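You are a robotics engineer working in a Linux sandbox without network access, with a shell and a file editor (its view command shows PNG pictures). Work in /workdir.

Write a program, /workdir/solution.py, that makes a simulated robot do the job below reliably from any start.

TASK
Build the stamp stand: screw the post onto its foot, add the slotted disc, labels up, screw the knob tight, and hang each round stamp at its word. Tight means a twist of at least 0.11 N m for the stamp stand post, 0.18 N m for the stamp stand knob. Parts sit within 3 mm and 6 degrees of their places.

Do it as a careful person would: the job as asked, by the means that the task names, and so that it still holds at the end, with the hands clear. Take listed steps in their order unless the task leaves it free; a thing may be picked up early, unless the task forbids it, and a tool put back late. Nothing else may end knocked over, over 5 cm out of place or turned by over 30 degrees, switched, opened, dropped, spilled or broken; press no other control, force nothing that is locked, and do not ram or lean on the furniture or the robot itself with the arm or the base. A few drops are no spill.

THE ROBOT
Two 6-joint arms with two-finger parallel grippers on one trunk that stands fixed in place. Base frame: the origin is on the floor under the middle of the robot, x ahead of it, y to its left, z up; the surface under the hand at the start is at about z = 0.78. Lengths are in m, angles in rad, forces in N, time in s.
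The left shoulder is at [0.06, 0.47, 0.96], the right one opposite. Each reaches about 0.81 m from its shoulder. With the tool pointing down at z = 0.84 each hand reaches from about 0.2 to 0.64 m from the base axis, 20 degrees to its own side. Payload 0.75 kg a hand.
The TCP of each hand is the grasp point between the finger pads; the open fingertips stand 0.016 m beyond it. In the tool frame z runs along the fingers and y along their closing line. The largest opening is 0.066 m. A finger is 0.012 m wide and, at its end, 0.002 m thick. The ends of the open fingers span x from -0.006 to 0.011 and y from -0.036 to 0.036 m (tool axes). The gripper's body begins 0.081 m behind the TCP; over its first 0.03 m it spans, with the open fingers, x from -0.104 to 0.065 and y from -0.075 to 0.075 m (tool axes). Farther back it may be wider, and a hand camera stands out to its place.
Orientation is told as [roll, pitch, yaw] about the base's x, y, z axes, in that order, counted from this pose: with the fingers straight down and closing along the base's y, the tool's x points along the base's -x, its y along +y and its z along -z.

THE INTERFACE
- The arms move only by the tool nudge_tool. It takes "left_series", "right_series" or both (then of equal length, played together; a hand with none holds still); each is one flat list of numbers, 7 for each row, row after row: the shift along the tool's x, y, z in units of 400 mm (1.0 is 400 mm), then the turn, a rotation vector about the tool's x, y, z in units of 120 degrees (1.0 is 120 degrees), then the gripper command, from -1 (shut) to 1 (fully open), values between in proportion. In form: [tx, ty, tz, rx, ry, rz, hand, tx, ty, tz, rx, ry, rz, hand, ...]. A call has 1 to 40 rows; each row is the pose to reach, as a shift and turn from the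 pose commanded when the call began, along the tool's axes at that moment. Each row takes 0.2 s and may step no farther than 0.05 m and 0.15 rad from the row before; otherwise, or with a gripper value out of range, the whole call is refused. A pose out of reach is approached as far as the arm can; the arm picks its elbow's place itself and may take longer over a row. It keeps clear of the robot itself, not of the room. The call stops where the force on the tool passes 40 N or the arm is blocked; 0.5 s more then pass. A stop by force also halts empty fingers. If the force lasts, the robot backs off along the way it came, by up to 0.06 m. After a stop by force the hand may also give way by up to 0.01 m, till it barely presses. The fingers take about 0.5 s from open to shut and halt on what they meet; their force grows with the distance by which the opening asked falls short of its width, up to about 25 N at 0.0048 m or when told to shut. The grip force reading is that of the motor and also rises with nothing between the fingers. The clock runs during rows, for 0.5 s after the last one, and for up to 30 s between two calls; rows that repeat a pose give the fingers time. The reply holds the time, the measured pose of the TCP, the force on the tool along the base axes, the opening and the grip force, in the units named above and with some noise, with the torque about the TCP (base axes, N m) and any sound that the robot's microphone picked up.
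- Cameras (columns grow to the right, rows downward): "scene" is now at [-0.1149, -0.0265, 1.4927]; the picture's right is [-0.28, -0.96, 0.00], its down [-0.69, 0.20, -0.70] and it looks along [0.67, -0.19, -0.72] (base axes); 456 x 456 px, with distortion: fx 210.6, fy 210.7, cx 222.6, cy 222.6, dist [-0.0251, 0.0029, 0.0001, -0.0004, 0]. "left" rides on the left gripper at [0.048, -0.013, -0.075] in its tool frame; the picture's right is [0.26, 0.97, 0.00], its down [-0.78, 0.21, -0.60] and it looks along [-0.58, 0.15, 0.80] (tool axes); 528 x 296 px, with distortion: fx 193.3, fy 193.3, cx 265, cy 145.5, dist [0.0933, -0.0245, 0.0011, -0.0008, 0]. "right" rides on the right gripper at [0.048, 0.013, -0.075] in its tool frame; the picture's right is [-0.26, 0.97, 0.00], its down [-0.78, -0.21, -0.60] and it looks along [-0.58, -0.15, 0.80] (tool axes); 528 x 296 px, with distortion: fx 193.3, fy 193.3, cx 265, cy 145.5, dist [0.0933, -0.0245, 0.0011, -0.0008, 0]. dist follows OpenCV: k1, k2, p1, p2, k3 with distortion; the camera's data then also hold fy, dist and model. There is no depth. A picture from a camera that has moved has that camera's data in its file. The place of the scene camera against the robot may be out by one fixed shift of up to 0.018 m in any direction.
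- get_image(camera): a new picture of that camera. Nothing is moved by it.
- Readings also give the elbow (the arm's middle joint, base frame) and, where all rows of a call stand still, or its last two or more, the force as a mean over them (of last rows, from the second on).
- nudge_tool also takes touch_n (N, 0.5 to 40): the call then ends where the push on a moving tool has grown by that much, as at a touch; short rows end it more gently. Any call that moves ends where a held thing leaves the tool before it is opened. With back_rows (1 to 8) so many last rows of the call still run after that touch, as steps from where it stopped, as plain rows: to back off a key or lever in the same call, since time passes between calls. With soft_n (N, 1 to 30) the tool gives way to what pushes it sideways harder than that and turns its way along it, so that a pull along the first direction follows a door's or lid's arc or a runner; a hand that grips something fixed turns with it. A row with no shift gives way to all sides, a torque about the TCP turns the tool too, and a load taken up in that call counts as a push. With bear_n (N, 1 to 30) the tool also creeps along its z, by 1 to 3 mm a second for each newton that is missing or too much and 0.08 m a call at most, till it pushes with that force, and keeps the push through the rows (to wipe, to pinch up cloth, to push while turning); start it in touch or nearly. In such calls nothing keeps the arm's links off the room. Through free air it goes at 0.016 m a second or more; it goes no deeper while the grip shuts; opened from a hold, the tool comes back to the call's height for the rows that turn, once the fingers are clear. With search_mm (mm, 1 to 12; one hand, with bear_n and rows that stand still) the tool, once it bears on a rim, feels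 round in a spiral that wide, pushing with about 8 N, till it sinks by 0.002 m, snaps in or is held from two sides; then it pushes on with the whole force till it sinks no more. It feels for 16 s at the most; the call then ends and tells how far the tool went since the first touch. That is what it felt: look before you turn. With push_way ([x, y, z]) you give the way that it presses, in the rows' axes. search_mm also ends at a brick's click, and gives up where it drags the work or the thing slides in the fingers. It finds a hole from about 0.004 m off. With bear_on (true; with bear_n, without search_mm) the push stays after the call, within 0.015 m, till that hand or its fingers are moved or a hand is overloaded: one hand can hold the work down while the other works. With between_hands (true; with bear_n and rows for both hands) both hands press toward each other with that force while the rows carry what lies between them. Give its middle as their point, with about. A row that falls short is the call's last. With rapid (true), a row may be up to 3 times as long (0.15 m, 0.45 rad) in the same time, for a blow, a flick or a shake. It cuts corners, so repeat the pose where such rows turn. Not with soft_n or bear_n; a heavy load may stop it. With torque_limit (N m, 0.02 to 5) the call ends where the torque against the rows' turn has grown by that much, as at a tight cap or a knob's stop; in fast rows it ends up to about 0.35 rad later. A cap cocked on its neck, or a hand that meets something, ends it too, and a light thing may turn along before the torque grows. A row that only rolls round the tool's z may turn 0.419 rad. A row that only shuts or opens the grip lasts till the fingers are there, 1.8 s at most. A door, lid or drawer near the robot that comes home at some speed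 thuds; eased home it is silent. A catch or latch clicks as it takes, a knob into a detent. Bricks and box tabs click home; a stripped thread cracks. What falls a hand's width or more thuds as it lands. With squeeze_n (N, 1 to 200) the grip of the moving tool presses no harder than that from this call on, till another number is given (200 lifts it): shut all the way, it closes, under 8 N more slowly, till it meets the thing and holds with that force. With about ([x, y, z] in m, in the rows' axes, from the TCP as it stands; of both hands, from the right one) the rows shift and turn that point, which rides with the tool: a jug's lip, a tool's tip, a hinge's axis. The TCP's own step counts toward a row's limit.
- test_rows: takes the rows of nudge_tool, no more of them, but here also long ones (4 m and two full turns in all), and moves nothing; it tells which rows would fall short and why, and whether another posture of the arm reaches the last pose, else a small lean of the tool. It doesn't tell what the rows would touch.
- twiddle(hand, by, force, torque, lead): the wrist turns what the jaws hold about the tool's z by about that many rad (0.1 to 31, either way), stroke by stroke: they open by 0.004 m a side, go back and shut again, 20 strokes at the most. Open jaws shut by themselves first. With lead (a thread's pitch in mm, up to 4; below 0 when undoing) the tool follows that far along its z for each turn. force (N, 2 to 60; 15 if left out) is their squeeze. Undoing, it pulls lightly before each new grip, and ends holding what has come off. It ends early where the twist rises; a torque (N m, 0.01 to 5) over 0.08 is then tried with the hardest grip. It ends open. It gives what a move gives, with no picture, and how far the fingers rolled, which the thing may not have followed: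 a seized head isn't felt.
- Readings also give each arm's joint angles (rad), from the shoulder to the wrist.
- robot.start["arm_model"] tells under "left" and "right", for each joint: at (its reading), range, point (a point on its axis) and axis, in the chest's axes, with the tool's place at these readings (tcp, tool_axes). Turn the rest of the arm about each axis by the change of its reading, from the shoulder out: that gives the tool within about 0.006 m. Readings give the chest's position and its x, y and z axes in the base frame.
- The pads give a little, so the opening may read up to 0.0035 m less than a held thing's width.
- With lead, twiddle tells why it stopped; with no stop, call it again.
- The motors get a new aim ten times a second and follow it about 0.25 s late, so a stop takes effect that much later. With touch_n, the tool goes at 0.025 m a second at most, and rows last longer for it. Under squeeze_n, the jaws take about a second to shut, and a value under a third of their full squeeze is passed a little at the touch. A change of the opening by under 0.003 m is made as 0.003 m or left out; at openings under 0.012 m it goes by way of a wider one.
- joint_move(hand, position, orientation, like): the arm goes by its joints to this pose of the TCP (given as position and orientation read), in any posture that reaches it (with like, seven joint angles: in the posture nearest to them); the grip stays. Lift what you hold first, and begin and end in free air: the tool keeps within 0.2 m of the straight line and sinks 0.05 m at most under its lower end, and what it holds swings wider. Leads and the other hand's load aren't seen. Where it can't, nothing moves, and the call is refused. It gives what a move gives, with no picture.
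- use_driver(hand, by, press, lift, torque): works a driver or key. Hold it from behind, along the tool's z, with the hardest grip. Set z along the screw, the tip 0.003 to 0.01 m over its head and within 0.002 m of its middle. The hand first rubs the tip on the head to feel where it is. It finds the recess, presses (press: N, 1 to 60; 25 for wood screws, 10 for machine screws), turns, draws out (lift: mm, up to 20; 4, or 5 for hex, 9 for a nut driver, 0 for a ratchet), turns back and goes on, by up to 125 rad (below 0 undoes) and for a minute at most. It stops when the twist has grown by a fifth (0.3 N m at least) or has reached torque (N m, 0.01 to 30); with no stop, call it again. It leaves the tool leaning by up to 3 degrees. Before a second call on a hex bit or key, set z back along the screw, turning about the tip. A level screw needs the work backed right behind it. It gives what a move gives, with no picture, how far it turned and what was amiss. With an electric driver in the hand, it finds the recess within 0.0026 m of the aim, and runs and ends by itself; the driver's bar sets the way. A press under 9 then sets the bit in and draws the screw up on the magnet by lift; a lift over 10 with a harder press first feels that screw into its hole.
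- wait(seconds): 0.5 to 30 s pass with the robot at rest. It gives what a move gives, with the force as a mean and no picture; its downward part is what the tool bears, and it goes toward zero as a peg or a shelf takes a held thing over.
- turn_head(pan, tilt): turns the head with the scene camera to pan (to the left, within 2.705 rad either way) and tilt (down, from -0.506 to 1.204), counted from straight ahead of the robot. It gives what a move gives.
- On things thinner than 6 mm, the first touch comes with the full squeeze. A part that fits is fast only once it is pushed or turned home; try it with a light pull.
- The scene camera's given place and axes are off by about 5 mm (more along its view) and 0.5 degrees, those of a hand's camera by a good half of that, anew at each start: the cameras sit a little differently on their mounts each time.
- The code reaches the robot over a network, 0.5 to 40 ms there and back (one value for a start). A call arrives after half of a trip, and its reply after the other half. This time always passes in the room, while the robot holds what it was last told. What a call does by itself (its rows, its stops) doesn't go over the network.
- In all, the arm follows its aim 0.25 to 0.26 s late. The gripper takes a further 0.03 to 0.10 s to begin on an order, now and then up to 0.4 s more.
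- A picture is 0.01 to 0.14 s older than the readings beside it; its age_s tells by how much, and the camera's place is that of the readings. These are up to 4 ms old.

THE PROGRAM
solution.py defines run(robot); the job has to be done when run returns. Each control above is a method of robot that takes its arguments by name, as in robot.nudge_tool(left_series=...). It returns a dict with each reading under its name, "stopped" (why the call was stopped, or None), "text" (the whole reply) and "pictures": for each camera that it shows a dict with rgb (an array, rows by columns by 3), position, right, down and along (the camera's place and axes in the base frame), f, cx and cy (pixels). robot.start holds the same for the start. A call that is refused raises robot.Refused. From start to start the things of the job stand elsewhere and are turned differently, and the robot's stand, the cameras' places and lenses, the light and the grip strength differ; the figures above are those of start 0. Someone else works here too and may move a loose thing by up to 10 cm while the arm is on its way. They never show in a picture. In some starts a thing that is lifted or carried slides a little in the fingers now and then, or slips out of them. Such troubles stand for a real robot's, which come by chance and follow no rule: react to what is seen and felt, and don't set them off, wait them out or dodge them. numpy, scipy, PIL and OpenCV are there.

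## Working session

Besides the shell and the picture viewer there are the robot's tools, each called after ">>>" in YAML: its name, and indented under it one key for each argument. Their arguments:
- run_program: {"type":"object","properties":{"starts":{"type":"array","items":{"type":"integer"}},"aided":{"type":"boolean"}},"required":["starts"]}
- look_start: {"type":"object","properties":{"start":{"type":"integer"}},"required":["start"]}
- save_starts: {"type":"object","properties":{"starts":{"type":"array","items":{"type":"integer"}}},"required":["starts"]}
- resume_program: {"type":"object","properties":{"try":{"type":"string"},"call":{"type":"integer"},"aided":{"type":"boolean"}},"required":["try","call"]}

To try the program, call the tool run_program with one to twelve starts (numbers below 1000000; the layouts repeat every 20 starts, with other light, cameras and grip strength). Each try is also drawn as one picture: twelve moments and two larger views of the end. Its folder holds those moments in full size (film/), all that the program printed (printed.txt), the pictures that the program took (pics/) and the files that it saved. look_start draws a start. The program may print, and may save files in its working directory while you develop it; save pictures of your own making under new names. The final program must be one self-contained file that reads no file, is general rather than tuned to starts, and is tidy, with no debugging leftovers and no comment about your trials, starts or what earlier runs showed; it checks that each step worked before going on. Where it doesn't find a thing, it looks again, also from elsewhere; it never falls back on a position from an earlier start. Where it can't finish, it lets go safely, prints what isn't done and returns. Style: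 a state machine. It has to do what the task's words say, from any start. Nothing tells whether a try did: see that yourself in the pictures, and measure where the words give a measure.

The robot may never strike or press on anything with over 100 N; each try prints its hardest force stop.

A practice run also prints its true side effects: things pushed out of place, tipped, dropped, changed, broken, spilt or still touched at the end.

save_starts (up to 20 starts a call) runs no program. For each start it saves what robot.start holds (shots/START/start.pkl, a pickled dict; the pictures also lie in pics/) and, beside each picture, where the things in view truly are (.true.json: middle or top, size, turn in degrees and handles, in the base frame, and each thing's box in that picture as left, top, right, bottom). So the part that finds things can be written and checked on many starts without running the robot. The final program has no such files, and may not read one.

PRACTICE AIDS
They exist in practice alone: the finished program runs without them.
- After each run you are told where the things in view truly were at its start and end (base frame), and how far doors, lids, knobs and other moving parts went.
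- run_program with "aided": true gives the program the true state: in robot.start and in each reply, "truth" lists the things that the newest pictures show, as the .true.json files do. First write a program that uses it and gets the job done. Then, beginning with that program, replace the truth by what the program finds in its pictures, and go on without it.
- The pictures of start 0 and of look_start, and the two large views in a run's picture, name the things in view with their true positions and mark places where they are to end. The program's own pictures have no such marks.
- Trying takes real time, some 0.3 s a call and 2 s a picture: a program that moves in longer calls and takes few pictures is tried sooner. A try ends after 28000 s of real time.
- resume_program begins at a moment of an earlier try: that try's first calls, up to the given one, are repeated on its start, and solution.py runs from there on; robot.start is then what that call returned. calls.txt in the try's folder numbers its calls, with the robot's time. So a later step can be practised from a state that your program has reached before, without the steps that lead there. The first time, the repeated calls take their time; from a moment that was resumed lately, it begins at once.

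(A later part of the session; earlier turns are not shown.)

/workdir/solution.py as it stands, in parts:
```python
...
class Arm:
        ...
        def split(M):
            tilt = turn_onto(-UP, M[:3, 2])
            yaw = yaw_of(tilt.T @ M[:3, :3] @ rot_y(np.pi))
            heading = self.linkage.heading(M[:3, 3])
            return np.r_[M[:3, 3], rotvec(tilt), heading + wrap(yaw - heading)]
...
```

```bash
cd /workdir; cut -c1-170 runs/032_start2404/calls.txt | sed -n 30,110p; ls runs/032_start2404/pics | head -80
```

```text
30 50.3 s get_image
31 53.0 s nudge_tool
32 53.0 s get_image
33 55.8 s nudge_tool
34 55.8 s get_image
35 58.7 s nudge_tool
36 58.7 s get_image
37 61.7 s nudge_tool
38 61.7 s get_image
39 65.2 s nudge_tool
40 65.2 s get_image
41 67.8 s nudge_tool
42 67.8 s get_image
43 69.9 s nudge_tool
44 69.9 s get_image
45 72.0 s nudge_tool
46 72.1 s get_image
47 108.4 s nudge_tool
48 112.5 s nudge_tool
49 112.5 s get_image
50 114.7 s nudge_tool
51 114.8 s get_image
52 115.9 s nudge_tool
53 117.0 s nudge_tool
54 118.0 s nudge_tool
55 120.3 s nudge_tool
56 120.3 s get_image
57 124.9 s nudge_tool
58 124.9 s get_image
59 127.4 s nudge_tool
60 128.8 s nudge_tool
61 130.1 s nudge_tool
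62 130.8 s nudge_tool
63 131.7 s nudge_tool
64 133.4 s nudge_tool
65 133.4 s get_image
66 137.5 s nudge_tool
67 142.2 s nudge_tool
68 142.2 s get_image
69 144.4 s nudge_tool
70 144.4 s get_image
71 145.9 s nudge_tool
72 146.8 s nudge_tool
73 149.2 s nudge_tool
74 150.7 s wait
75 152.2 s wait
76 152.9 s nudge_tool
77 154.2 s nudge_tool
78 155.5 s nudge_tool
79 156.2 s nudge_tool
80 157.2 s nudge_tool
81 159.0 s nudge_tool
82 165.5 s nudge_tool
83 165.5 s get_image
84 170.1 s nudge_tool
85 170.1 s get_image
86 174.6 s nudge_tool
87 174.6 s get_image
88 179.2 s nudge_tool
89 179.2 s get_image
90 188.2 s nudge_tool
91 189.9 s nudge_tool
92 189.9 s get_image
93 194.4 s nudge_tool
94 194.4 s get_image
95 199.0 s nudge_tool
96 199.0 s get_image
97 203.5 s nudge_tool
98 203.5 s get_image
99 220.2 s nudge_tool
100 222.6 s nudge_tool
101 222.6 s get_image
102 227.2 s nudge_tool
103 227.2 s get_image
104 231.7 s nudge_tool
105 231.7 s get_image
106 236.3 s nudge_tool
107 236.3 s get_image
108 247.3 s nudge_tool
109 247.3 s get_image
110 249.7 s nudge_tool
000_left.json
000_left.png
000_right.json
000_right.png
000_scene.json
000_scene.png
006_left.json
006_left.png
008_left.json
008_left.png
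011_left.json
011_left.png
013_left.json
013_left.png
016_left.json
016_left.png
018_left.json
018_left.png
021_left.json
021_left.png
023_left.json
023_left.png
028_right.json
028_right.png
030_right.json
030_right.png
033_right.json
033_right.png
035_right.json
035_right.png
038_right.json
038_right.png
040_right.json
040_right.png
043_right.json
043_right.png
045_right.json
045_right.png
048_right.json
048_right.png
050_right.json
050_right.png
053_right.json
053_right.png
055_right.json
055_right.png
057_right.json
057_right.png
061_left.json
061_left.png
064_left.json
064_left.png
069_left.json
069_left.png
072_left.json
072_left.png
080_left.json
080_left.png
084_right.json
084_right.png
086_right.json
086_right.png
101_right.json
101_right.png
104_right.json
104_right.png
106_right.json
106_right.png
109_right.json
109_right.png
113_right.json
113_right.png
115_right.json
115_right.png
117_right.json
117_right.png
120_right.json
120_right.png
124_right.json
124_right.png
```

```bash
cd /workdir; cat dev/pt.py; wc -l solution.py; grep -n "^def \|^class \|^    def " solution.py | head -200
```

```text
"tiles pictures of a run's pics folder: RUN a b [cols] [scale]"
import sys,glob,os,cv2,numpy as np
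run,a,b=sys.argv[1],int(sys.argv[2]),int(sys.argv[3]); cols=int(sys.argv[4]) if len(sys.argv)>4 else 3; sc=float(sys.argv[5]) if len(sys.argv)>5 else 1
F=[f for f in sorted(glob.glob(f'/workdir/runs/{run}/pics/*.png')) if a<=int(os.path.basename(f).split('_')[0])<=b and 'scene' not in f]
I=[]
for f in F:
    im=cv2.resize(cv2.imread(f),None,fx=sc,fy=sc,interpolation=cv2.INTER_AREA); cv2.putText(im,os.path.basename(f)[:-4],(4,14),0,.5,(0,255,255),1); I.append(im)
while len(I)%cols: I.append(0*I[0])
if os.path.exists('/workdir/v/a.png'): os.remove('/workdir/v/a.png')
cv2.imwrite('/workdir/v/a.png',np.vstack([np.hstack(I[k:k+cols]) for k in range(0,len(I),cols)]))
2210 solution.py
22:def rot(vector):
27:def rot_y(angle):
31:def rot_z(angle):
35:def rotvec(R):
41:def frame(R=None, p=(0, 0, 0)):
49:def inverse(M):
53:def apply(M, points):
57:def nudge(x):
62:def between(A, B):
68:def shifted(M, by):
72:def at_height(M, z):
76:def unit(v):
80:def wrap(angle):
84:def turn_onto(a, b):
90:def tilt_of(M):
94:def yaw_of(M):
98:def apart(A, B):
103:def standing(xy, z=DESK_Z, yaw=0.0):
107:def tool_pose(p, yaw, lean=0.0):
112:def blend(A, B, share):
118:class Linkage:
129:    def __init__(self, shoulder):
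132:    def chain(self, q):
143:    def pose(self, q):
146:    def angles(self, M):
160:    def within_limits(self, q):
163:    def overreach(self, M, reach):
170:    def gravity(self, q):
178:    def heading(self, p):
182:def read_pose(reply, side):
211:def window(x, limits, soft):
215:def within(hsv, hues, saturations, values):
224:class View:
227:    def __init__(self, picture, arm):
238:    def camera(self):
241:    def pixels(self, points):
252:    def project(self, points):
256:    def sample(image, uv, method=cv2.INTER_LINEAR):
261:    def inside(self):
264:    def mask_fingers(self):
271:    def hide(self, points):
277:    def without(self, parts, above=0.0):
289:    def balance(self, rgb):
298:    def likeness(self, paint):
308:class Edges:
311:    def __init__(self):
314:    def add(self, points, along, inward, paint=None, keep=slice(None)):
319:    def line(self, a, b, count, inward, paint=None):
324:    def arrays(self):
329:def spokes(angles):
335:def seen_past(points, eye, radius, bottom, top):
346:class Turned:
349:    def __init__(self, *pieces):
355:    def edges(self, eye):
383:class Disc:
391:    def edges(self, eye):
415:class Fingers:
419:    def __init__(self, opening):
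422:    def corner(self, side, near, outer, back):
427:    def blocks(self):
431:    def edges(self, eye):
442:def stamp_head(word):
456:def called(name):
460:def lies(place):
464:def hangs(name, place):
468:def footprint(name, place):
474:def hoops(name, spacing=1.0):
481:def top_of(name, place):
487:class Sight:
492:    def __init__(self, view, shape, guess, spread, reach=6):
518:    def place(self):
522:    def merit(self):
526:    def convincing(self):
529:    def trace(self):
542:    def paint_share(self, uv):
551:    def contrast(self, uv, gap, method=cv2.INTER_LINEAR):
556:    def best_shift(self, reach):
564:    def match(self, span):
580:    def measure(self, targets, strength, tolerance):
593:    def improve(self, guess, prior):
606:class Calibration:
611:    def __init__(self, arms):
616:    def add(self, key, sight):
628:    def forget_parts(self):
632:    def solve(self, tolerances=(1000, 200, 40, 12, 12, 12)):
655:    def linearise(self, key, arm, angles, pose):
673:class Plan:
677:    def __init__(self, low=(0.14, -0.82), high=(0.66, 0.42)):
683:    def cell(self, xy):
686:    def lay(self, view, paint, z):
698:    def mean_over(self, image, reach, shape):
704:    def ring(self, image, inner, outer):
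707:    def bars(self, image, azimuth, radius, length):
716:    def patches(self, view, paint, z, radius):
725:    def near(self, xy, radius):
736:def likeliest(*options):
740:def sight_of(view, name, place, spread, reach=0.005):
748:def best_sight(view, name, places, spread, reach, best=None):
750:    def score(sight):
764:def confirm(name, views, place, spread, reach=0.005):
774:def find(name, views, plan, taken=(), slack=0.004, base=DESK_Z):
811:def find_all(names, views, slack):
824:def find_lying(name, views, plan, taken):
850:def find_loose(name, views, plan, taken):
856:def label_colours(sights):
871:def align_slots(sights, place):
887:class Trouble(Exception):
891:class Arm:
901:    def __init__(self, robot, side):
919:    def set_errors(self, errors):
924:    def read(self, reply):
935:    def pose_at(self, angles):
938:    def angles_for(self, pose):
942:    def pose(self):
946:    def lean(self):
951:    def grips(self):
954:    def reaches(self, pose):
957:    def bends_to(self, pose):
960:    def drawn_in(self, pose):
963:    def view_pose(self, target, yaw, lean, distance):
974:    def look(self):
977:    def aim(self, angles, ways):
984:    def lose_track(self):
988:    def regain_track(self):
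1002:    def send(self, commands, **options):
1012:    def play(self, rows, **options):
1025:    def leg(self, start, end, speed):
1040:    def follow(self, poses, free):
1060:    def move(self, *poses, speed=FAST, free=True):
1067:    def miss(self, pose):
1071:    def settle(self, pose, tolerance=0.0006):
1078:    def glide(self, start, end, tolerance):
1089:    def bear_down(self, depth):
1094:    def touch_down(self, depth):
1103:    def ease_off(self):
1106:    def make_ready(self, width):
1110:    def set_opening(self, opening):
1114:    def release(self):
1117:    def roll(self, angle, step=0.41, **options):
1122:    def push(self, step):
1131:    def back_off(self, distance):
1134:    def rest(self, seconds):
1137:    def twist(self, readings=1):
1160:def girth(name, height=None):
1167:def hand_balls(opening):
1180:def part_balls(name, hold):
1186:def grasp(name, place, yaw, lean, off_axis=0.003):
1194:def clears_desk(pose, width):
1199:def righting_leans(name):
1205:def lying_grasps(name, place):
1215:def lean_cost(lean):
1219:def hand_for(pose, hold, place):
1225:def backed_off(pose, distance=HOVER):
1229:def cheapest(*options):
1233:class Goal:
1239:    def __init__(self, place, shifts=(), touching=(), facing=None, care=1.0):
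1242:    def way(self, pose):
1246:class Room:
1252:    def __init__(self):
1256:    def put(self, name, place):
1260:    def footprints(self, but):
1263:    def ceiling(self):
1268:    def trespass(self, points, radii):
1273:    def clearance(self, points, radii, ignoring=()):
1292:    def aloft(self, pose, balls):
1297:    def way_cost(self, arm, way, balls, ignoring):
1307:    def grasp_cost(self, arm, name, goal, pose, width):
1314:    def best_yaw(self, arm, name, goal, lean):
1329:    def best_grasp(self, arm, name, *goals, limit=np.inf):
1361:class Lost(Trouble):
1364:    def __init__(self, name):
1369:class Bench:
1372:    def __init__(self, robot):
1382:    def balls(self, arm):
1386:    def aloft(self, arm, pose):
1389:    def park(self, arm):
1394:    def travel(self, arm, pose):
1407:    def views(self, arm, outlooks, distance=0.28, z=DESK_Z + 0.03):
1419:    def survey(self):
1422:    def views_round(self, middle, radius, distance):
1429:    def calibrate(self, views):
1451:    def find_on_desk(self, name, views, astray):
1473:    def sight(self, view, name, reach=0.005):
1481:    def astray(self, views, name, tolerance):
1488:    def locate(self, view, name, reach=0.005):
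1502:    def look_at_held(self, arm, strict=False):
1518:    def check_hold(self, arm, strict=False):
1529:    def close_on(arm, name):
1534:    def grip(self, arm, name, pose, width):
1551:    def pick(self, arm, name, pose, width):
1559:    def let_go(self, arm, place):
1567:    def set_down(self, arm, place, pose):
1577:    def way_back(self, arm):
1590:    def put_back(self, arm):
1593:    def lower_slipped(self, arm):
1606:    def free_spots(self, name, here, keep_off=()):
1614:    def takings(self, name, place):
1620:    def plan_shift(self, name, goals, keep_off, limit):
1637:    def easy_to_right(self, name, place):
1640:    def plan_laying(self, name, keep_off):
```

```bash
cd /workdir; python3 dev/pt.py 032_start2404 61 117 3 0.8; cp v/a.png v/slip2404.png; sed -n 1500,1606p solution.py
```

```text
        return self.room.places[name]

    def look_at_held(self, arm, strict=False):
        """Measures how the part lies in the fingers, where it may have slid or swung; returns the picture."""
        if not arm.grips:
            raise Trouble(f"{called(arm.held)} has slipped from the grip")
        view, place = arm.look(), arm.pose @ arm.hold
        slipped = [shifted(arm.pose @ PADS @ frame(rot_y(swing)) @ inverse(PADS) @ arm.first_hold, -slide * UP)
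                   for slide in np.arange(5) * 0.005 for swing in (0, -0.06, 0.06, -0.13, 0.13, -0.22, 0.22)]
        scale = [1, 1, 1, 0.1, 0.1, 1] if arm.held == "knob" else 1  # it is too short to show a slight tilt
        sight = best_sight(view, arm.held, [place, *slipped], SLIPPED * scale, 0.004,
                           sight_of(view, arm.held, place, HELD * scale, 0.001))
        if sight.convincing:
            arm.hold = arm.mount @ sight.pose
        elif strict:
            raise Trouble(f"{called(arm.held)} does not lie in the fingers as it was gripped")
        return view.without({arm.held: arm.pose @ arm.hold})

    def check_hold(self, arm, strict=False):
        """Looks at the held part, and does not go on with a hold that has given way; returns the picture."""
        view = self.look_at_held(arm, strict)
        slide = (inverse(arm.hold) @ PADS - inverse(arm.first_hold) @ PADS)[2, 3]
        if slide > 0.01 or tilt_of(inverse(arm.first_hold) @ arm.hold) > 0.25:
            raise Trouble(f"{called(arm.held)} has shifted in the fingers")
        return view

    # ------------------------------------------------------------ picking up and setting down

    @staticmethod
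    def close_on(arm, name):
        arm.set_opening(0.0)
        if not arm.grips:
            raise Lost(name)

    def grip(self, arm, name, pose, width):
        """Grips the part as planned, following any small shift of it."""
        planned = inverse(self.room.places[name]) @ pose
        arm.make_ready(width)
        self.travel(arm, backed_off(pose))
        pose = self.locate(arm.look(), name) @ planned
        arm.move(backed_off(pose, HOVER / 2), pose, speed=SLOW)
        arm.settle(self.locate(arm.look(), name, 0.003) @ planned, 0.0012)
        self.close_on(arm, name)
        self.origins[name] = self.room.places.pop(name)
        self.missed.pop(name, None)
        hold = inverse(arm.pose) @ self.origins[name]
        hold[1, 3] = 0.0
        spin = 0.0 if name == "disc" else np.arctan2(-hold[1, 0], hold[1, 1])
        arm.held = name
        arm.hold = arm.first_hold = hold @ frame(rot_z(spin))

    def pick(self, arm, name, pose, width):
        """Grips the part and lifts it: straight up where nothing is above it, else the way the hand came."""
        self.grip(arm, name, pose, width)
        raised = shifted(arm.pose, 0.004 * UP)
        open_above = self.room.way_cost(arm, [raised], self.balls(arm), ()) < 0.5
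        arm.move(raised, shifted(arm.pose, HOVER * UP) if open_above else backed_off(arm.pose), speed=SLOW)
        self.check_hold(arm)

    def let_go(self, arm, place):
        """Opens the fingers round the part, which rests at this place, and draws them back."""
        name, arm.held = arm.held, None
        yaw = yaw_of(arm.pose @ arm.hold)
        self.room.places[name] = place if lies(place) else standing(place[:2, 3], place[2, 3], yaw)
        arm.release()
        arm.back_off(HOVER)

    def set_down(self, arm, place, pose):
        """Sets the held part on the desk at this place, the hand turned about as in this pose."""
        name = arm.held
        self.travel(arm, backed_off(hand_for(pose, arm.hold, place)))
        self.look_at_held(arm)
        arm.move(shifted(hand_for(pose, arm.hold, place), 0.004 * UP), speed=SLOW, free=False)
        arm.touch_down(0.025)
        self.let_go(arm, place)
        self.locate(arm.look(), name)

    def way_back(self, arm):
        """The place nearest to where the held part came from at which the hand can set it down, and the hand's pose."""
        name, origin = arm.held, self.origins[arm.held]
        pose = hand_for(origin @ inverse(arm.first_hold), arm.hold, origin)
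        cost = np.inf if hangs(name, origin) else self.room.grasp_cost(arm, name, Goal(origin), pose, arm.width)
        if lies(origin) or cost < 2:
            return origin, pose
        for spot in self.free_spots(name, origin):
            cost, pose = self.room.best_yaw(arm, name, Goal(spot), arm.lean)
            if cost < np.inf:
                return spot, pose
        raise Trouble(f"there is no room to set down {called(name)}")

    def put_back(self, arm):
        self.set_down(arm, *self.way_back(arm))

    def lower_slipped(self, arm):
        """Stands down a part that has slid till the fingers hold only its thin end."""
        name = arm.held
        arm.regain_track()
        if apart(arm.pose @ PADS, self.origins[name]) > 0.015:
            slid = (SHAPES[name].height - GRIPS[name]) * UP
            arm.hold = arm.first_hold @ frame(None, -slid)
            self.travel(arm, shifted(self.way_back(arm)[1], slid + 0.004 * UP))
        arm.touch_down((arm.pose @ PADS)[2, 3] - DESK_Z)
        self.let_go(arm, standing((arm.pose @ PADS)[:2, 3]))

    # ------------------------------------------------------------ moving parts on the desk

    def free_spots(self, name, here, keep_off=()):
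```

View /workdir/v/slip2404.png

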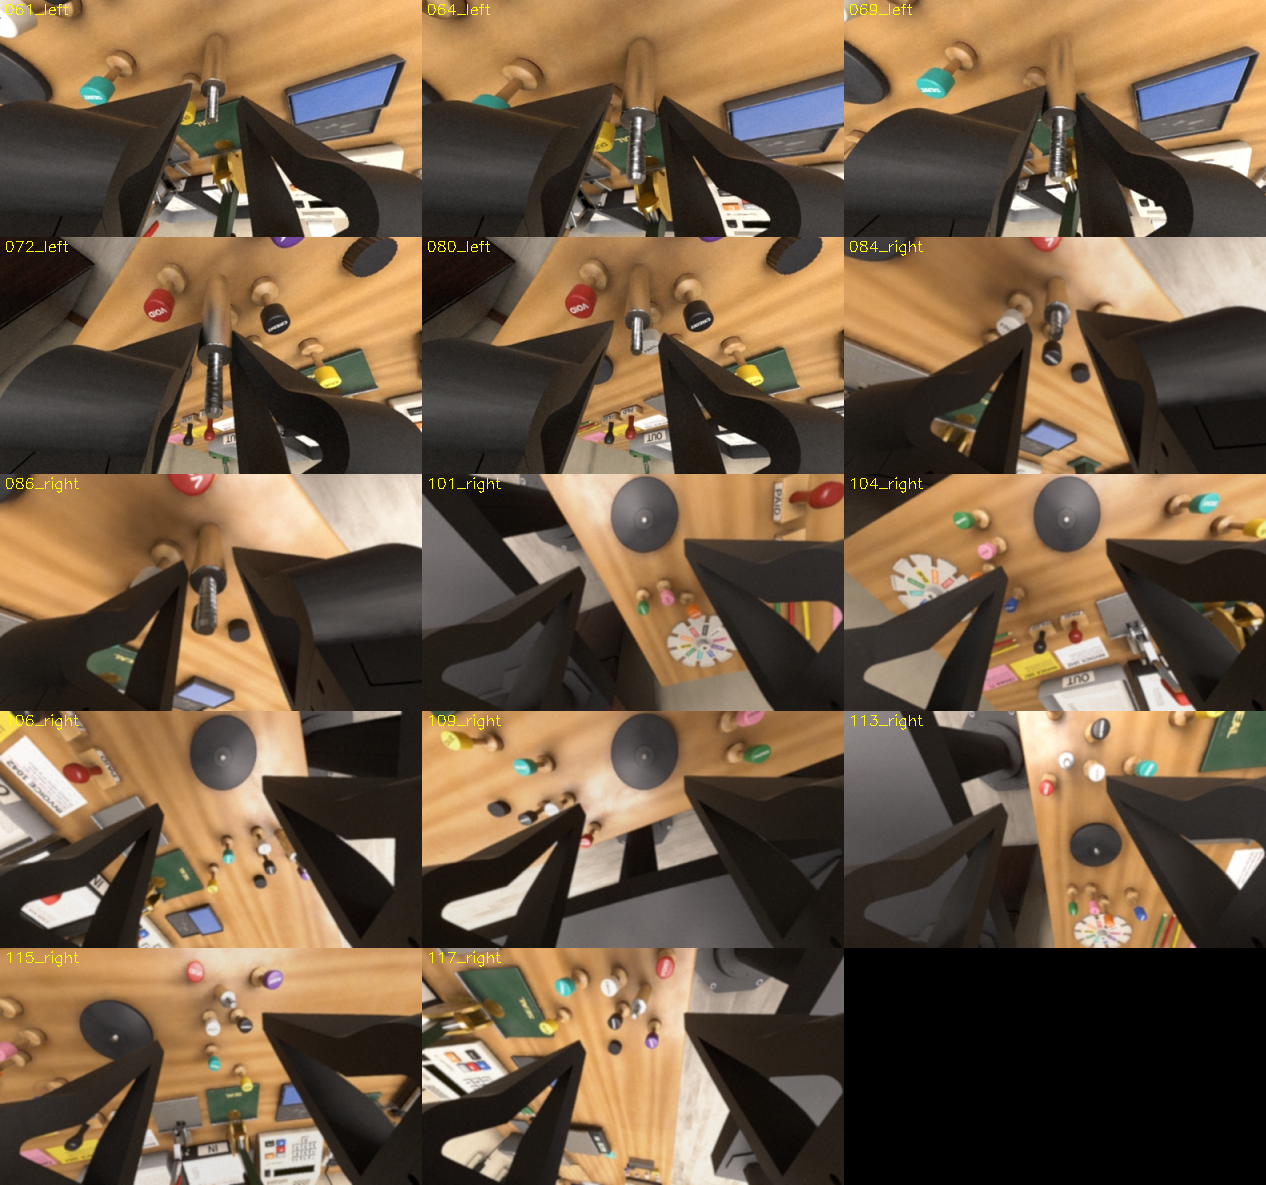

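```bash
cd /workdir; for s in 8015 12419 1302; do echo == $s; ls runs/032_start$s/pics/*.png | xargs -n1 basename | sed 's/.png//' | head -130 | tr '\n' ' '; echo; wc -l runs/032_start$s/calls.txt; done; grep -n "not where it was" -B3 -A3 solution.py; sed -n 1451,1500p solution.py
```

```text
== 8015
000_left 000_right 000_scene 006_left 008_left 011_left 013_left 016_left 018_left 021_left 023_left 028_right 030_right 033_right 035_right 038_right 040_right 043_right 045_right 048_right 050_right 053_right 055_right 057_right 060_right 062_right 075_right 078_right 080_right 083_right 087_left 090_left 092_left 095_left 099_left 101_left 104_left 106_left 110_right 112_right 117_right 120_right 124_right 126_right 130_right 133_right 137_right 139_right 142_right 151_right 160_right 171_right 183_right 195_right 216_right 218_right 220_right 223_right 226_right 228_right 239_right 241_right 245_right 248_left 250_left 254_left 256_left 265_left 269_right 271_right 275_right 278_right 285_right 287_right 291_right 293_right 295_right 304_right 312_right 322_right 331_right 341_right 350_right 360_right 380_right 382_right 384_right 386_right 388_right 391_right 393_right 401_right 403_right 405_right 413_right 415_right 417_right 421_right 423_right 425_right 432_right 435_right 437_right 441_right 443_right 445_right 452_right 454_right 456_right 460_right 463_right 465_right 475_right 477_right 479_right 483_right 485_right 487_right 496_right 498_right 500_right 503_right 505_right 507_right 514_right 516_right 519_right 522_right 524_right 526_right 
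565 runs/032_start8015/calls.txt
== 12419
000_left 000_right 000_scene 006_left 008_left 011_left 013_left 016_left 018_left 021_left 023_left 028_right 030_right 033_right 035_right 038_right 040_right 043_right 045_right 048_right 050_right 053_right 055_right 057_right 061_left 064_left 067_left 070_left 077_left 085_right 088_right 090_right 093_right 097_right 099_right 102_right 104_right 108_right 110_right 115_right 118_right 125_right 127_right 135_right 137_right 142_right 144_right 146_right 155_right 166_right 175_right 185_right 200_right 218_right 220_right 222_right 225_right 227_right 236_right 238_right 240_right 242_right 247_right 249_right 260_right 262_right 266_right 270_left 272_left 275_left 277_left 284_left 288_right 290_right 295_right 297_right 311_right 313_right 317_right 319_right 321_right 331_right 339_right 352_right 363_right 373_right 381_right 393_right 410_right 412_right 414_right 416_right 418_right 422_right 424_right 429_right 432_right 434_right 445_right 447_right 449_right 456_right 458_right 460_right 468_right 471_right 473_right 479_right 481_right 483_right 491_right 493_right 495_right 499_right 501_right 503_right 515_right 517_right 519_right 526_right 528_right 530_right 537_right 539_right 541_right 545_right 547_right 549_right 556_right 558_right 
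608 runs/032_start12419/calls.txt
== 1302
000_left 000_right 000_scene 006_left 008_left 011_left 013_left 016_left 018_left 021_left 023_left 028_right 030_right 033_right 035_right 038_right 040_right 043_right 045_right 048_right 050_right 053_right 055_right 057_right 061_left 064_left 072_left 074_left 082_left 086_right 088_right 095_right 098_right 102_right 104_right 109_right 111_right 114_right 123_right 134_right 147_right 159_right 172_right 197_right 200_right 202_right 204_right 207_right 209_right 215_right 217_right 221_right 225_left 227_left 233_left 235_left 244_left 247_right 255_right 258_right 260_right 262_right 266_left 268_left 270_left 272_left 275_left 277_left 283_left 285_left 294_left 297_right 299_right 302_right 304_right 309_right 311_right 315_right 317_right 319_right 328_right 340_right 351_right 360_right 371_right 381_right 391_right 400_right 415_right 418_right 420_right 422_right 424_right 426_right 428_right 431_right 433_right 435_right 443_right 445_right 447_right 451_right 453_right 455_right 466_right 468_right 470_right 476_right 478_right 480_right 491_right 493_right 495_right 498_right 500_right 502_right 510_right 512_right 514_right 517_right 520_right 522_right 532_right 535_right 537_right 541_right 543_right 545_right 552_right 554_right 
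600 runs/032_start1302/calls.txt
1359-
1360-
1361-class Lost(Trouble):
1362:    """A part is not where it was."""
1363-
1364-    def __init__(self, name):
1365:        super().__init__(f"{called(name)} is not where it was")
1366-        self.name = name
1367-
1368-
    def find_on_desk(self, name, views, astray):
        """Looks for a part apart from those that are not astray; returns its place or None.

        What is doubtful is looked at from near by; what seemed to be there from the first is something else."""
        taken = [(middle, radius + 0.004) for middle, radius in self.room.footprints(but=astray)]
        plan = Plan(high=(self.room.back + 0.1, 0.42))
        for _ in range(3):
            merit, place = find_loose(name, views, plan, taken)
            if merit < CONVINCING / 2:
                break
            middle, radius = footprint(name, place)
            behind = middle[0] > self.room.back + 0.02
            before = confirm(name, self.first_views, place, LYING if lies(place) else UPRIGHT, 0.002)[0]
            decoy = (behind or lies(place)) and before > max(0.8 * merit, 0.3)
            if merit < CERTAIN and not decoy:
                near = Plan(middle - radius - 0.05, middle + radius + 0.05)
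                merit, place = find_loose(name, self.views_round(np.r_[middle, DESK_Z], 0.0, 0.27), near, taken)
            if merit > (CERTAIN if behind else CONVINCING + 0.05) and not decoy:
                return place
            taken.append((middle, radius + 0.01))
        return None

    def sight(self, view, name, reach=0.005):
        """Fits a part about at its place, leaving out what other parts may cover."""
        expected = self.room.places[name]
        others = {other: place for other, place in self.room.places.items() if other != name}
        offsets = [0 * UP] if name == "disc" else [0 * UP, *(0.6 * reach * spokes(np.arange(4) * np.pi / 2)[0])]
        guesses, spread = [shifted(expected, offset) for offset in offsets], LYING if lies(expected) else CLOSE_UP
        return best_sight(view.without(others, above=top_of(name, expected) - 0.01), name, guesses, spread, reach)

    def astray(self, views, name, tolerance):
        """Whether some of the views take in the part's place, and none of them shows it there."""
        sights = (self.sight(view, name, 0.003) for view in views)
        misses = [np.linalg.norm((sight.place - self.room.places[name])[:3, 3]) if sight.convincing else np.inf
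                  for sight in sights if sight.count and sight.shown > 0.5]
        return min(misses, default=0.0) > tolerance

    def locate(self, view, name, reach=0.005):
        """Corrects a part's place from a picture taken near it.

        A part that does not show is lost, unless a search has already found it at this same place."""
        sight, expected = self.sight(view, name, reach), self.room.places[name]
        found_again = name in self.missed and apart(self.missed[name], expected) < 0.004
        if sight.count >= 14 and sight.convincing:
            place = sight.place
            self.room.places[name] = place if lies(place) else standing(place[:2, 3], place[2, 3], yaw_of(place))
        elif sight.count >= 14 and not found_again:
            self.missed[name] = expected
            raise Lost(name)
        return self.room.places[name]
```

```bash
cd /workdir; python3 dev/pt.py 032_start12419 57 118 4 0.7; cp v/a.png v/r12419.png; python3 dev/pt.py 032_start1302 215 304 4 0.7; cp v/a.png v/r1302.png; python3 dev/pt.py 032_start8015 57 120 4 0.7; cp v/a.png v/r8015.png
```

```text
(no output)
```

View /workdir/v/r12419.png

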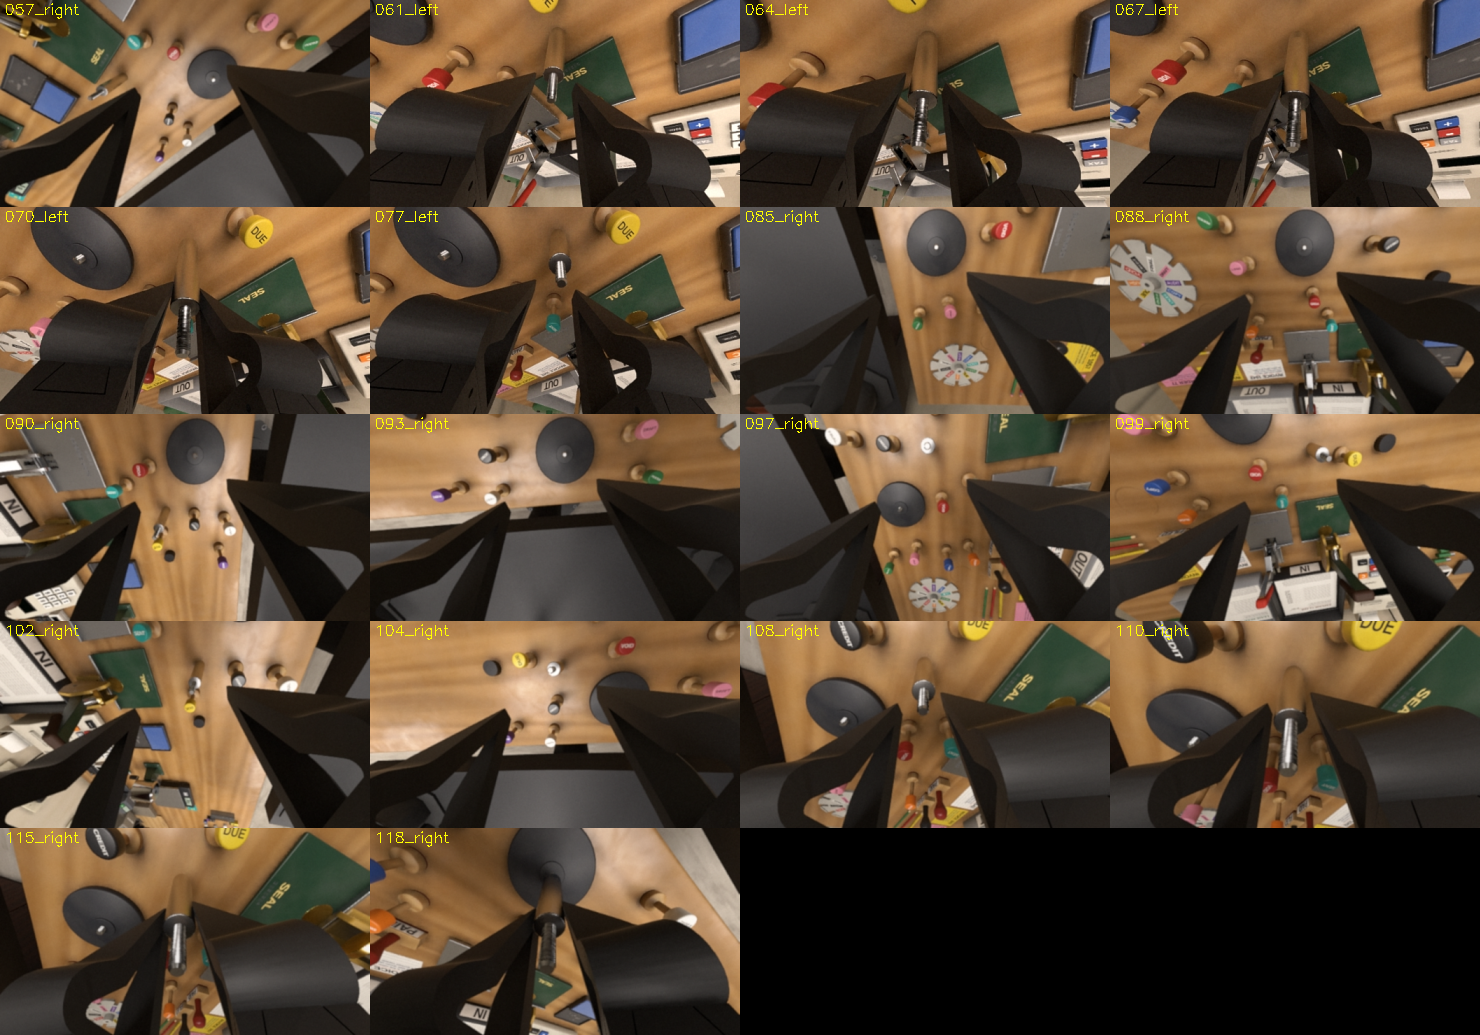

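View /workdir/v/r1302.png

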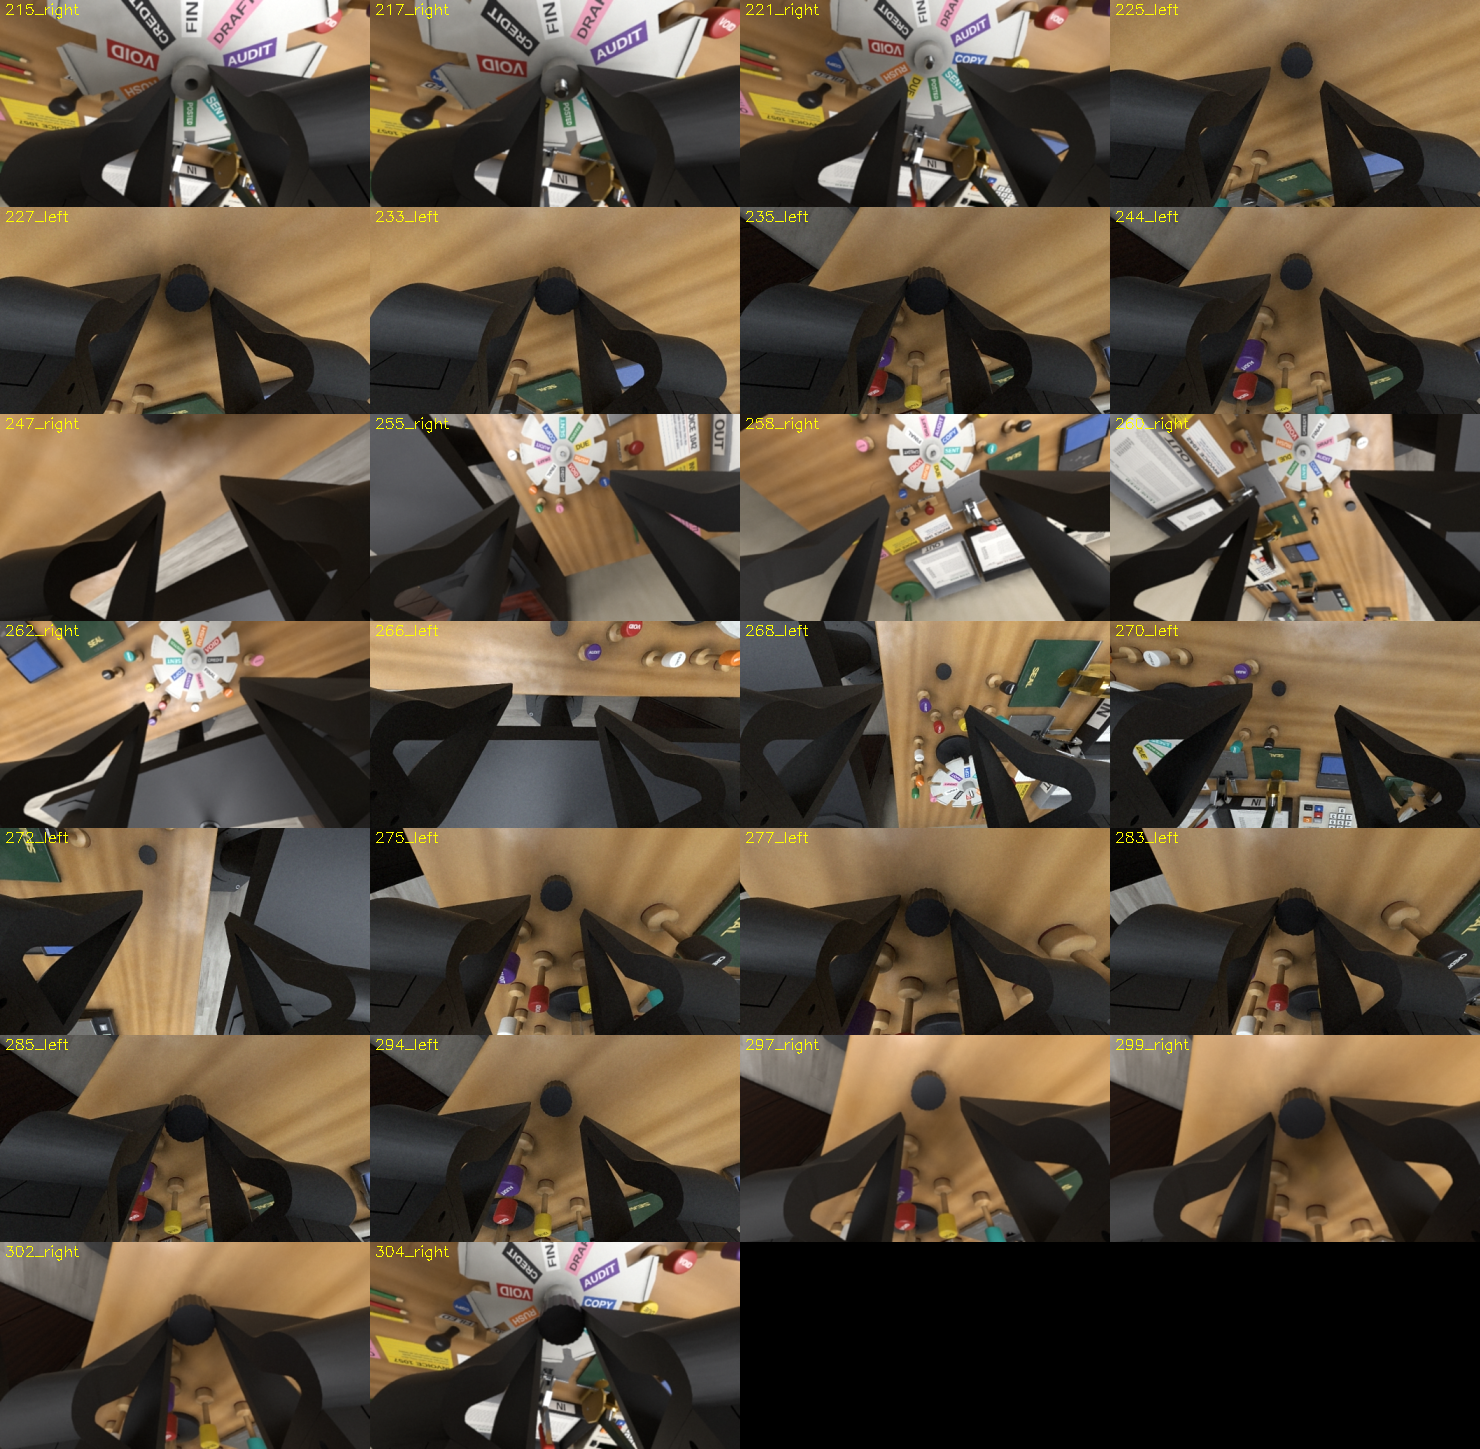

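View /workdir/v/r8015.png

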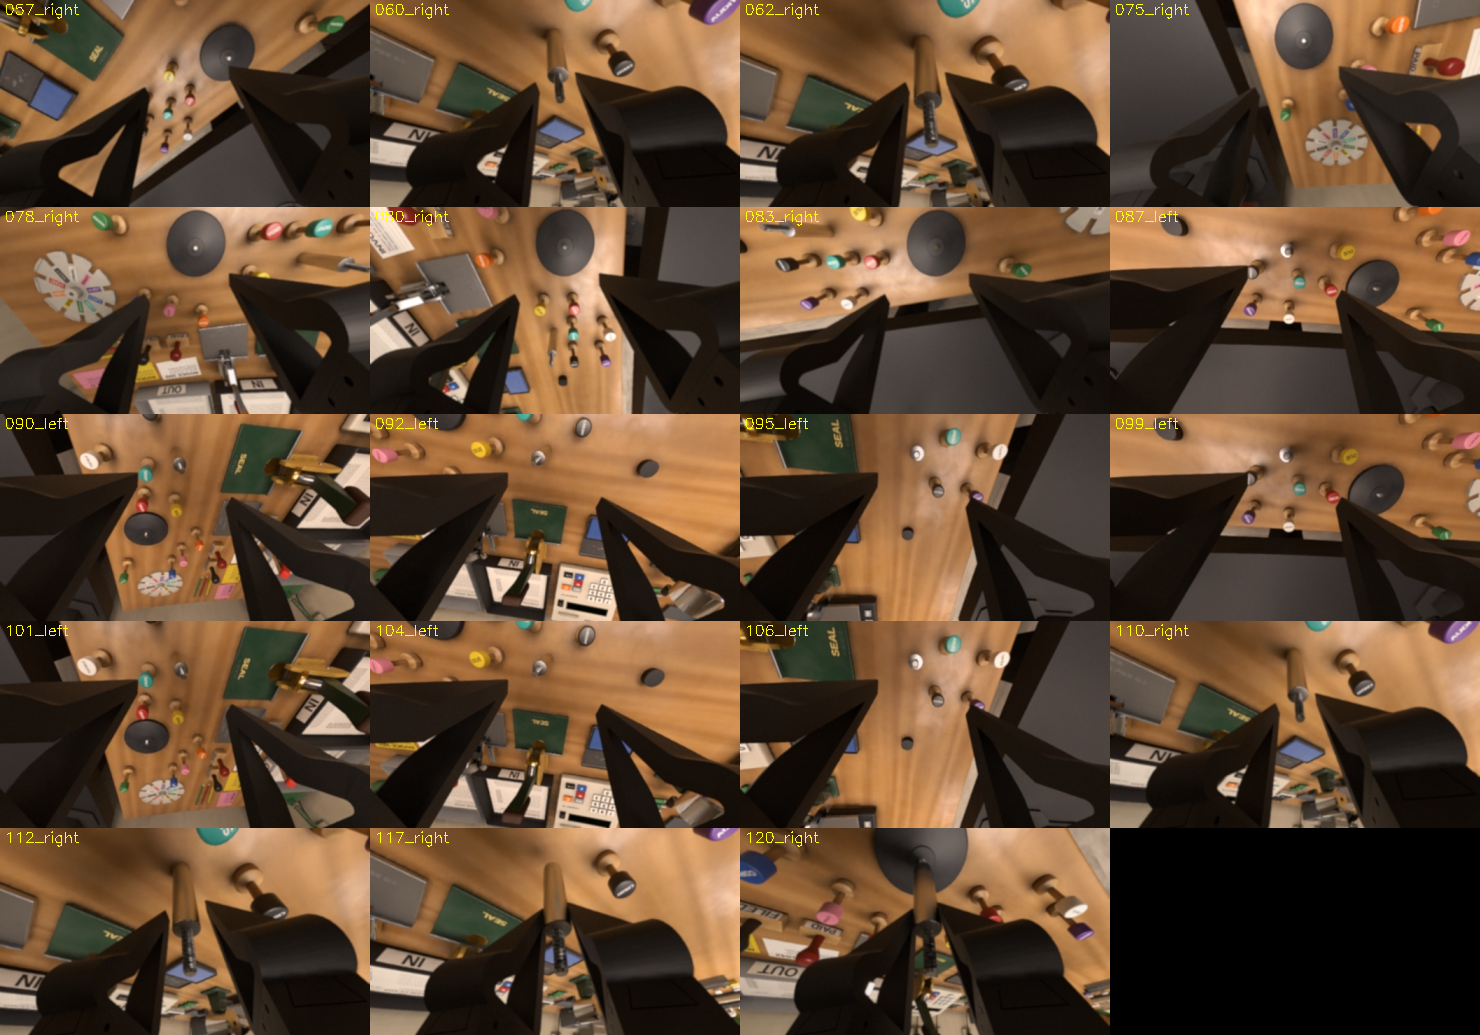

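```bash
cd /workdir; cat > /tmp/lastpics.py <<'E'
import glob,os,cv2,numpy as np,sys
runs=sorted(glob.glob('runs/032_start*'),key=lambda r:int(r.split('start')[1]))
for part in range(2):
    rows=[]
    for r in runs[part*6:part*6+6]:
        F=sorted(glob.glob(r+'/pics/*_right.png'),key=lambda f:int(os.path.basename(f).split('_')[0]))[-4:]
        I=[]
        for f in F:
            im=cv2.imread(f); cv2.putText(im,r.split('start')[1]+' '+os.path.basename(f)[:-4],(4,288),0,.5,(0,255,255),1); I.append(im)
        rows.append(np.hstack(I[-3:]))
    cv2.imwrite(f'v/last{part}.png',np.vstack(rows))
E
python3 /tmp/lastpics.py; sed -n 1137,1158p solution.py; grep -n "def tighten" -A62 solution.py | head -130
```

```text
    def twist(self, readings=1):
        """The mean torque (N m) with which the hand turns its work clockwise."""
        moments = [self.reply[self.side + "_moment"][2]]
        while len(moments) < readings:
            self.rest(0.5)
            moments.append(self.reply[self.side + "_moment"][2])
        return np.mean(moments)


# ---------------------------------------------------------------- planning

ROOMY, SNUG = 0.012, 0.003  # clearance that is ample, and the least that will do
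HOVER = 0.04                # how far from a part the hand stops to look
# The fingertips' height on a part that is gripped upright, and where it may be gripped when it lies.
GRIPS = {"post": 0.064, "knob": 0.003, "disc": 0.0065, **dict.fromkeys(WORDS, 0.054)}
LYING_GRIPS = {"post": (0.045, 0.068, 0.02, 0.1), "knob": (0.009,), **dict.fromkeys(WORDS, (0.034, 0.06))}
PADS = frame(None, (0.003, 0, Fingers.TIP - 0.003))  # what a held part swings about
LEANS = np.radians([0, 12, 22, -12, 32, -22, 42])
YAWS = np.radians(np.arange(-150, 151, 15))  # counted from the arm's heading
HAND_BOXES = (((-25, -77, -110), (25, 77, -75)), ((41, -29, -110), (69, 29, -67)),
              ((-106, -30, -140), (-30, 30, -85)), ((-40, -40, -200), (40, 40, -140)))

1972:    def tighten(self, name):
1973-        """Turns on in short steps till the twist is ample, or stays enough as the fingers slide; returns the twists."""
1974-        (asked, aim), twists = TIGHT[name], []
1975-        while len(twists) < 8 or len(twists) < 30 and max(twists[-6:]) > 0.07:
1976-            self.arm.roll(0.06)
1977-            twists.append(self.arm.twist(3))
1978-            ample = twists[-1] > aim + 0.05 or sum(twists[-2:]) > 2 * aim
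1979-            if ample or len(twists) >= 14 and np.mean(twists[len(twists) // 2:]) > asked + 0.4 / len(twists):
1980-                self.tight.add(name)
1981-                break
1982-        return twists
1983-
1984-    def screw(self, name):
1985-        """Runs the part down in long strokes, then tightens it."""
1986-        arm, self.part, seated = self.arm, name, False
1987-        for _ in range(14):
1988-            self.grip_to_turn(name, -1.5 if seated else -ROLL_LIMIT)
1989-            seated = self.tighten(name)[-1] > 0.07 if seated else self.run_down(name)
1990-            arm.ease_off()
1991-            arm.release()
1992-            if name in self.tight:
1993-                break
1994-        else:
1995-            raise Trouble(f"the {name} does not come tight")
1996-        arm.back_off(HOVER)
1997-        view = arm.look()
1998-        self.locate_stand(view, name)
1999-        self.locate_stand(view, SEATS[name].base)
2000-        if self.gap(name) > 0.003:
2001-            self.tight.remove(name)
2002-            raise Trouble(f"the {name} is not down on its seat")
2003-
2004-    # ------------------------------------------------------------ hanging the stamps
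2005-
2006-    def views_of_disc(self):
2007-        self.part = "disc"
2008-        return self.bench.views_round(self.places["disc"][:3, 3], 0.0, 0.2)
2009-
2010-    def read_labels(self):
2011-        """Matches the labels to the stamps by their colours."""
2012-        sights = []
2013-        for view in self.views_of_disc():
2014-            self.locate_stand(view, "disc")
2015-            sights.append(sight_of(view, "disc", self.places["disc"], CLOSE_UP, 0.002))
2016-        likeness = label_colours(sights)
2017-        labels, words = linear_sum_assignment(-likeness)
2018-        if np.sort(likeness[labels, words])[1] < 0.15:
2019-            raise Trouble("the labels are not clear")
2020-        self.slots = {WORDS[word]: label * np.pi / 5 for label, word in zip(labels, words)}
2021-        self.centre_stand(self.places["disc"])
2022-        self.labels_read = True
2023-
2024-    def hang_next(self):
2025-        """Hangs a stamp: first those close to the stand, then those that are easy to take."""
2026-        self.checked = False
2027-        words = sorted(self.loose_stamps(), key=lambda word: (self.failures[word], self.distance(word)))
2028-        begun = (word for word in words if word == self.arm.held or hangs(word, self.places[word]))
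2029-        easy = (word for word in words if self.distance(word) < STAND_REACH and not self.failures[word]
2030-                or self.direct_grasp(word, EASY)[1])
2031-        self.part = word = next(itertools.chain(begun, easy, words))
2032-        if word == self.arm.held or not hangs(word, self.places[word]):
2033-            self.thread_in(word)
2034-        else:
```

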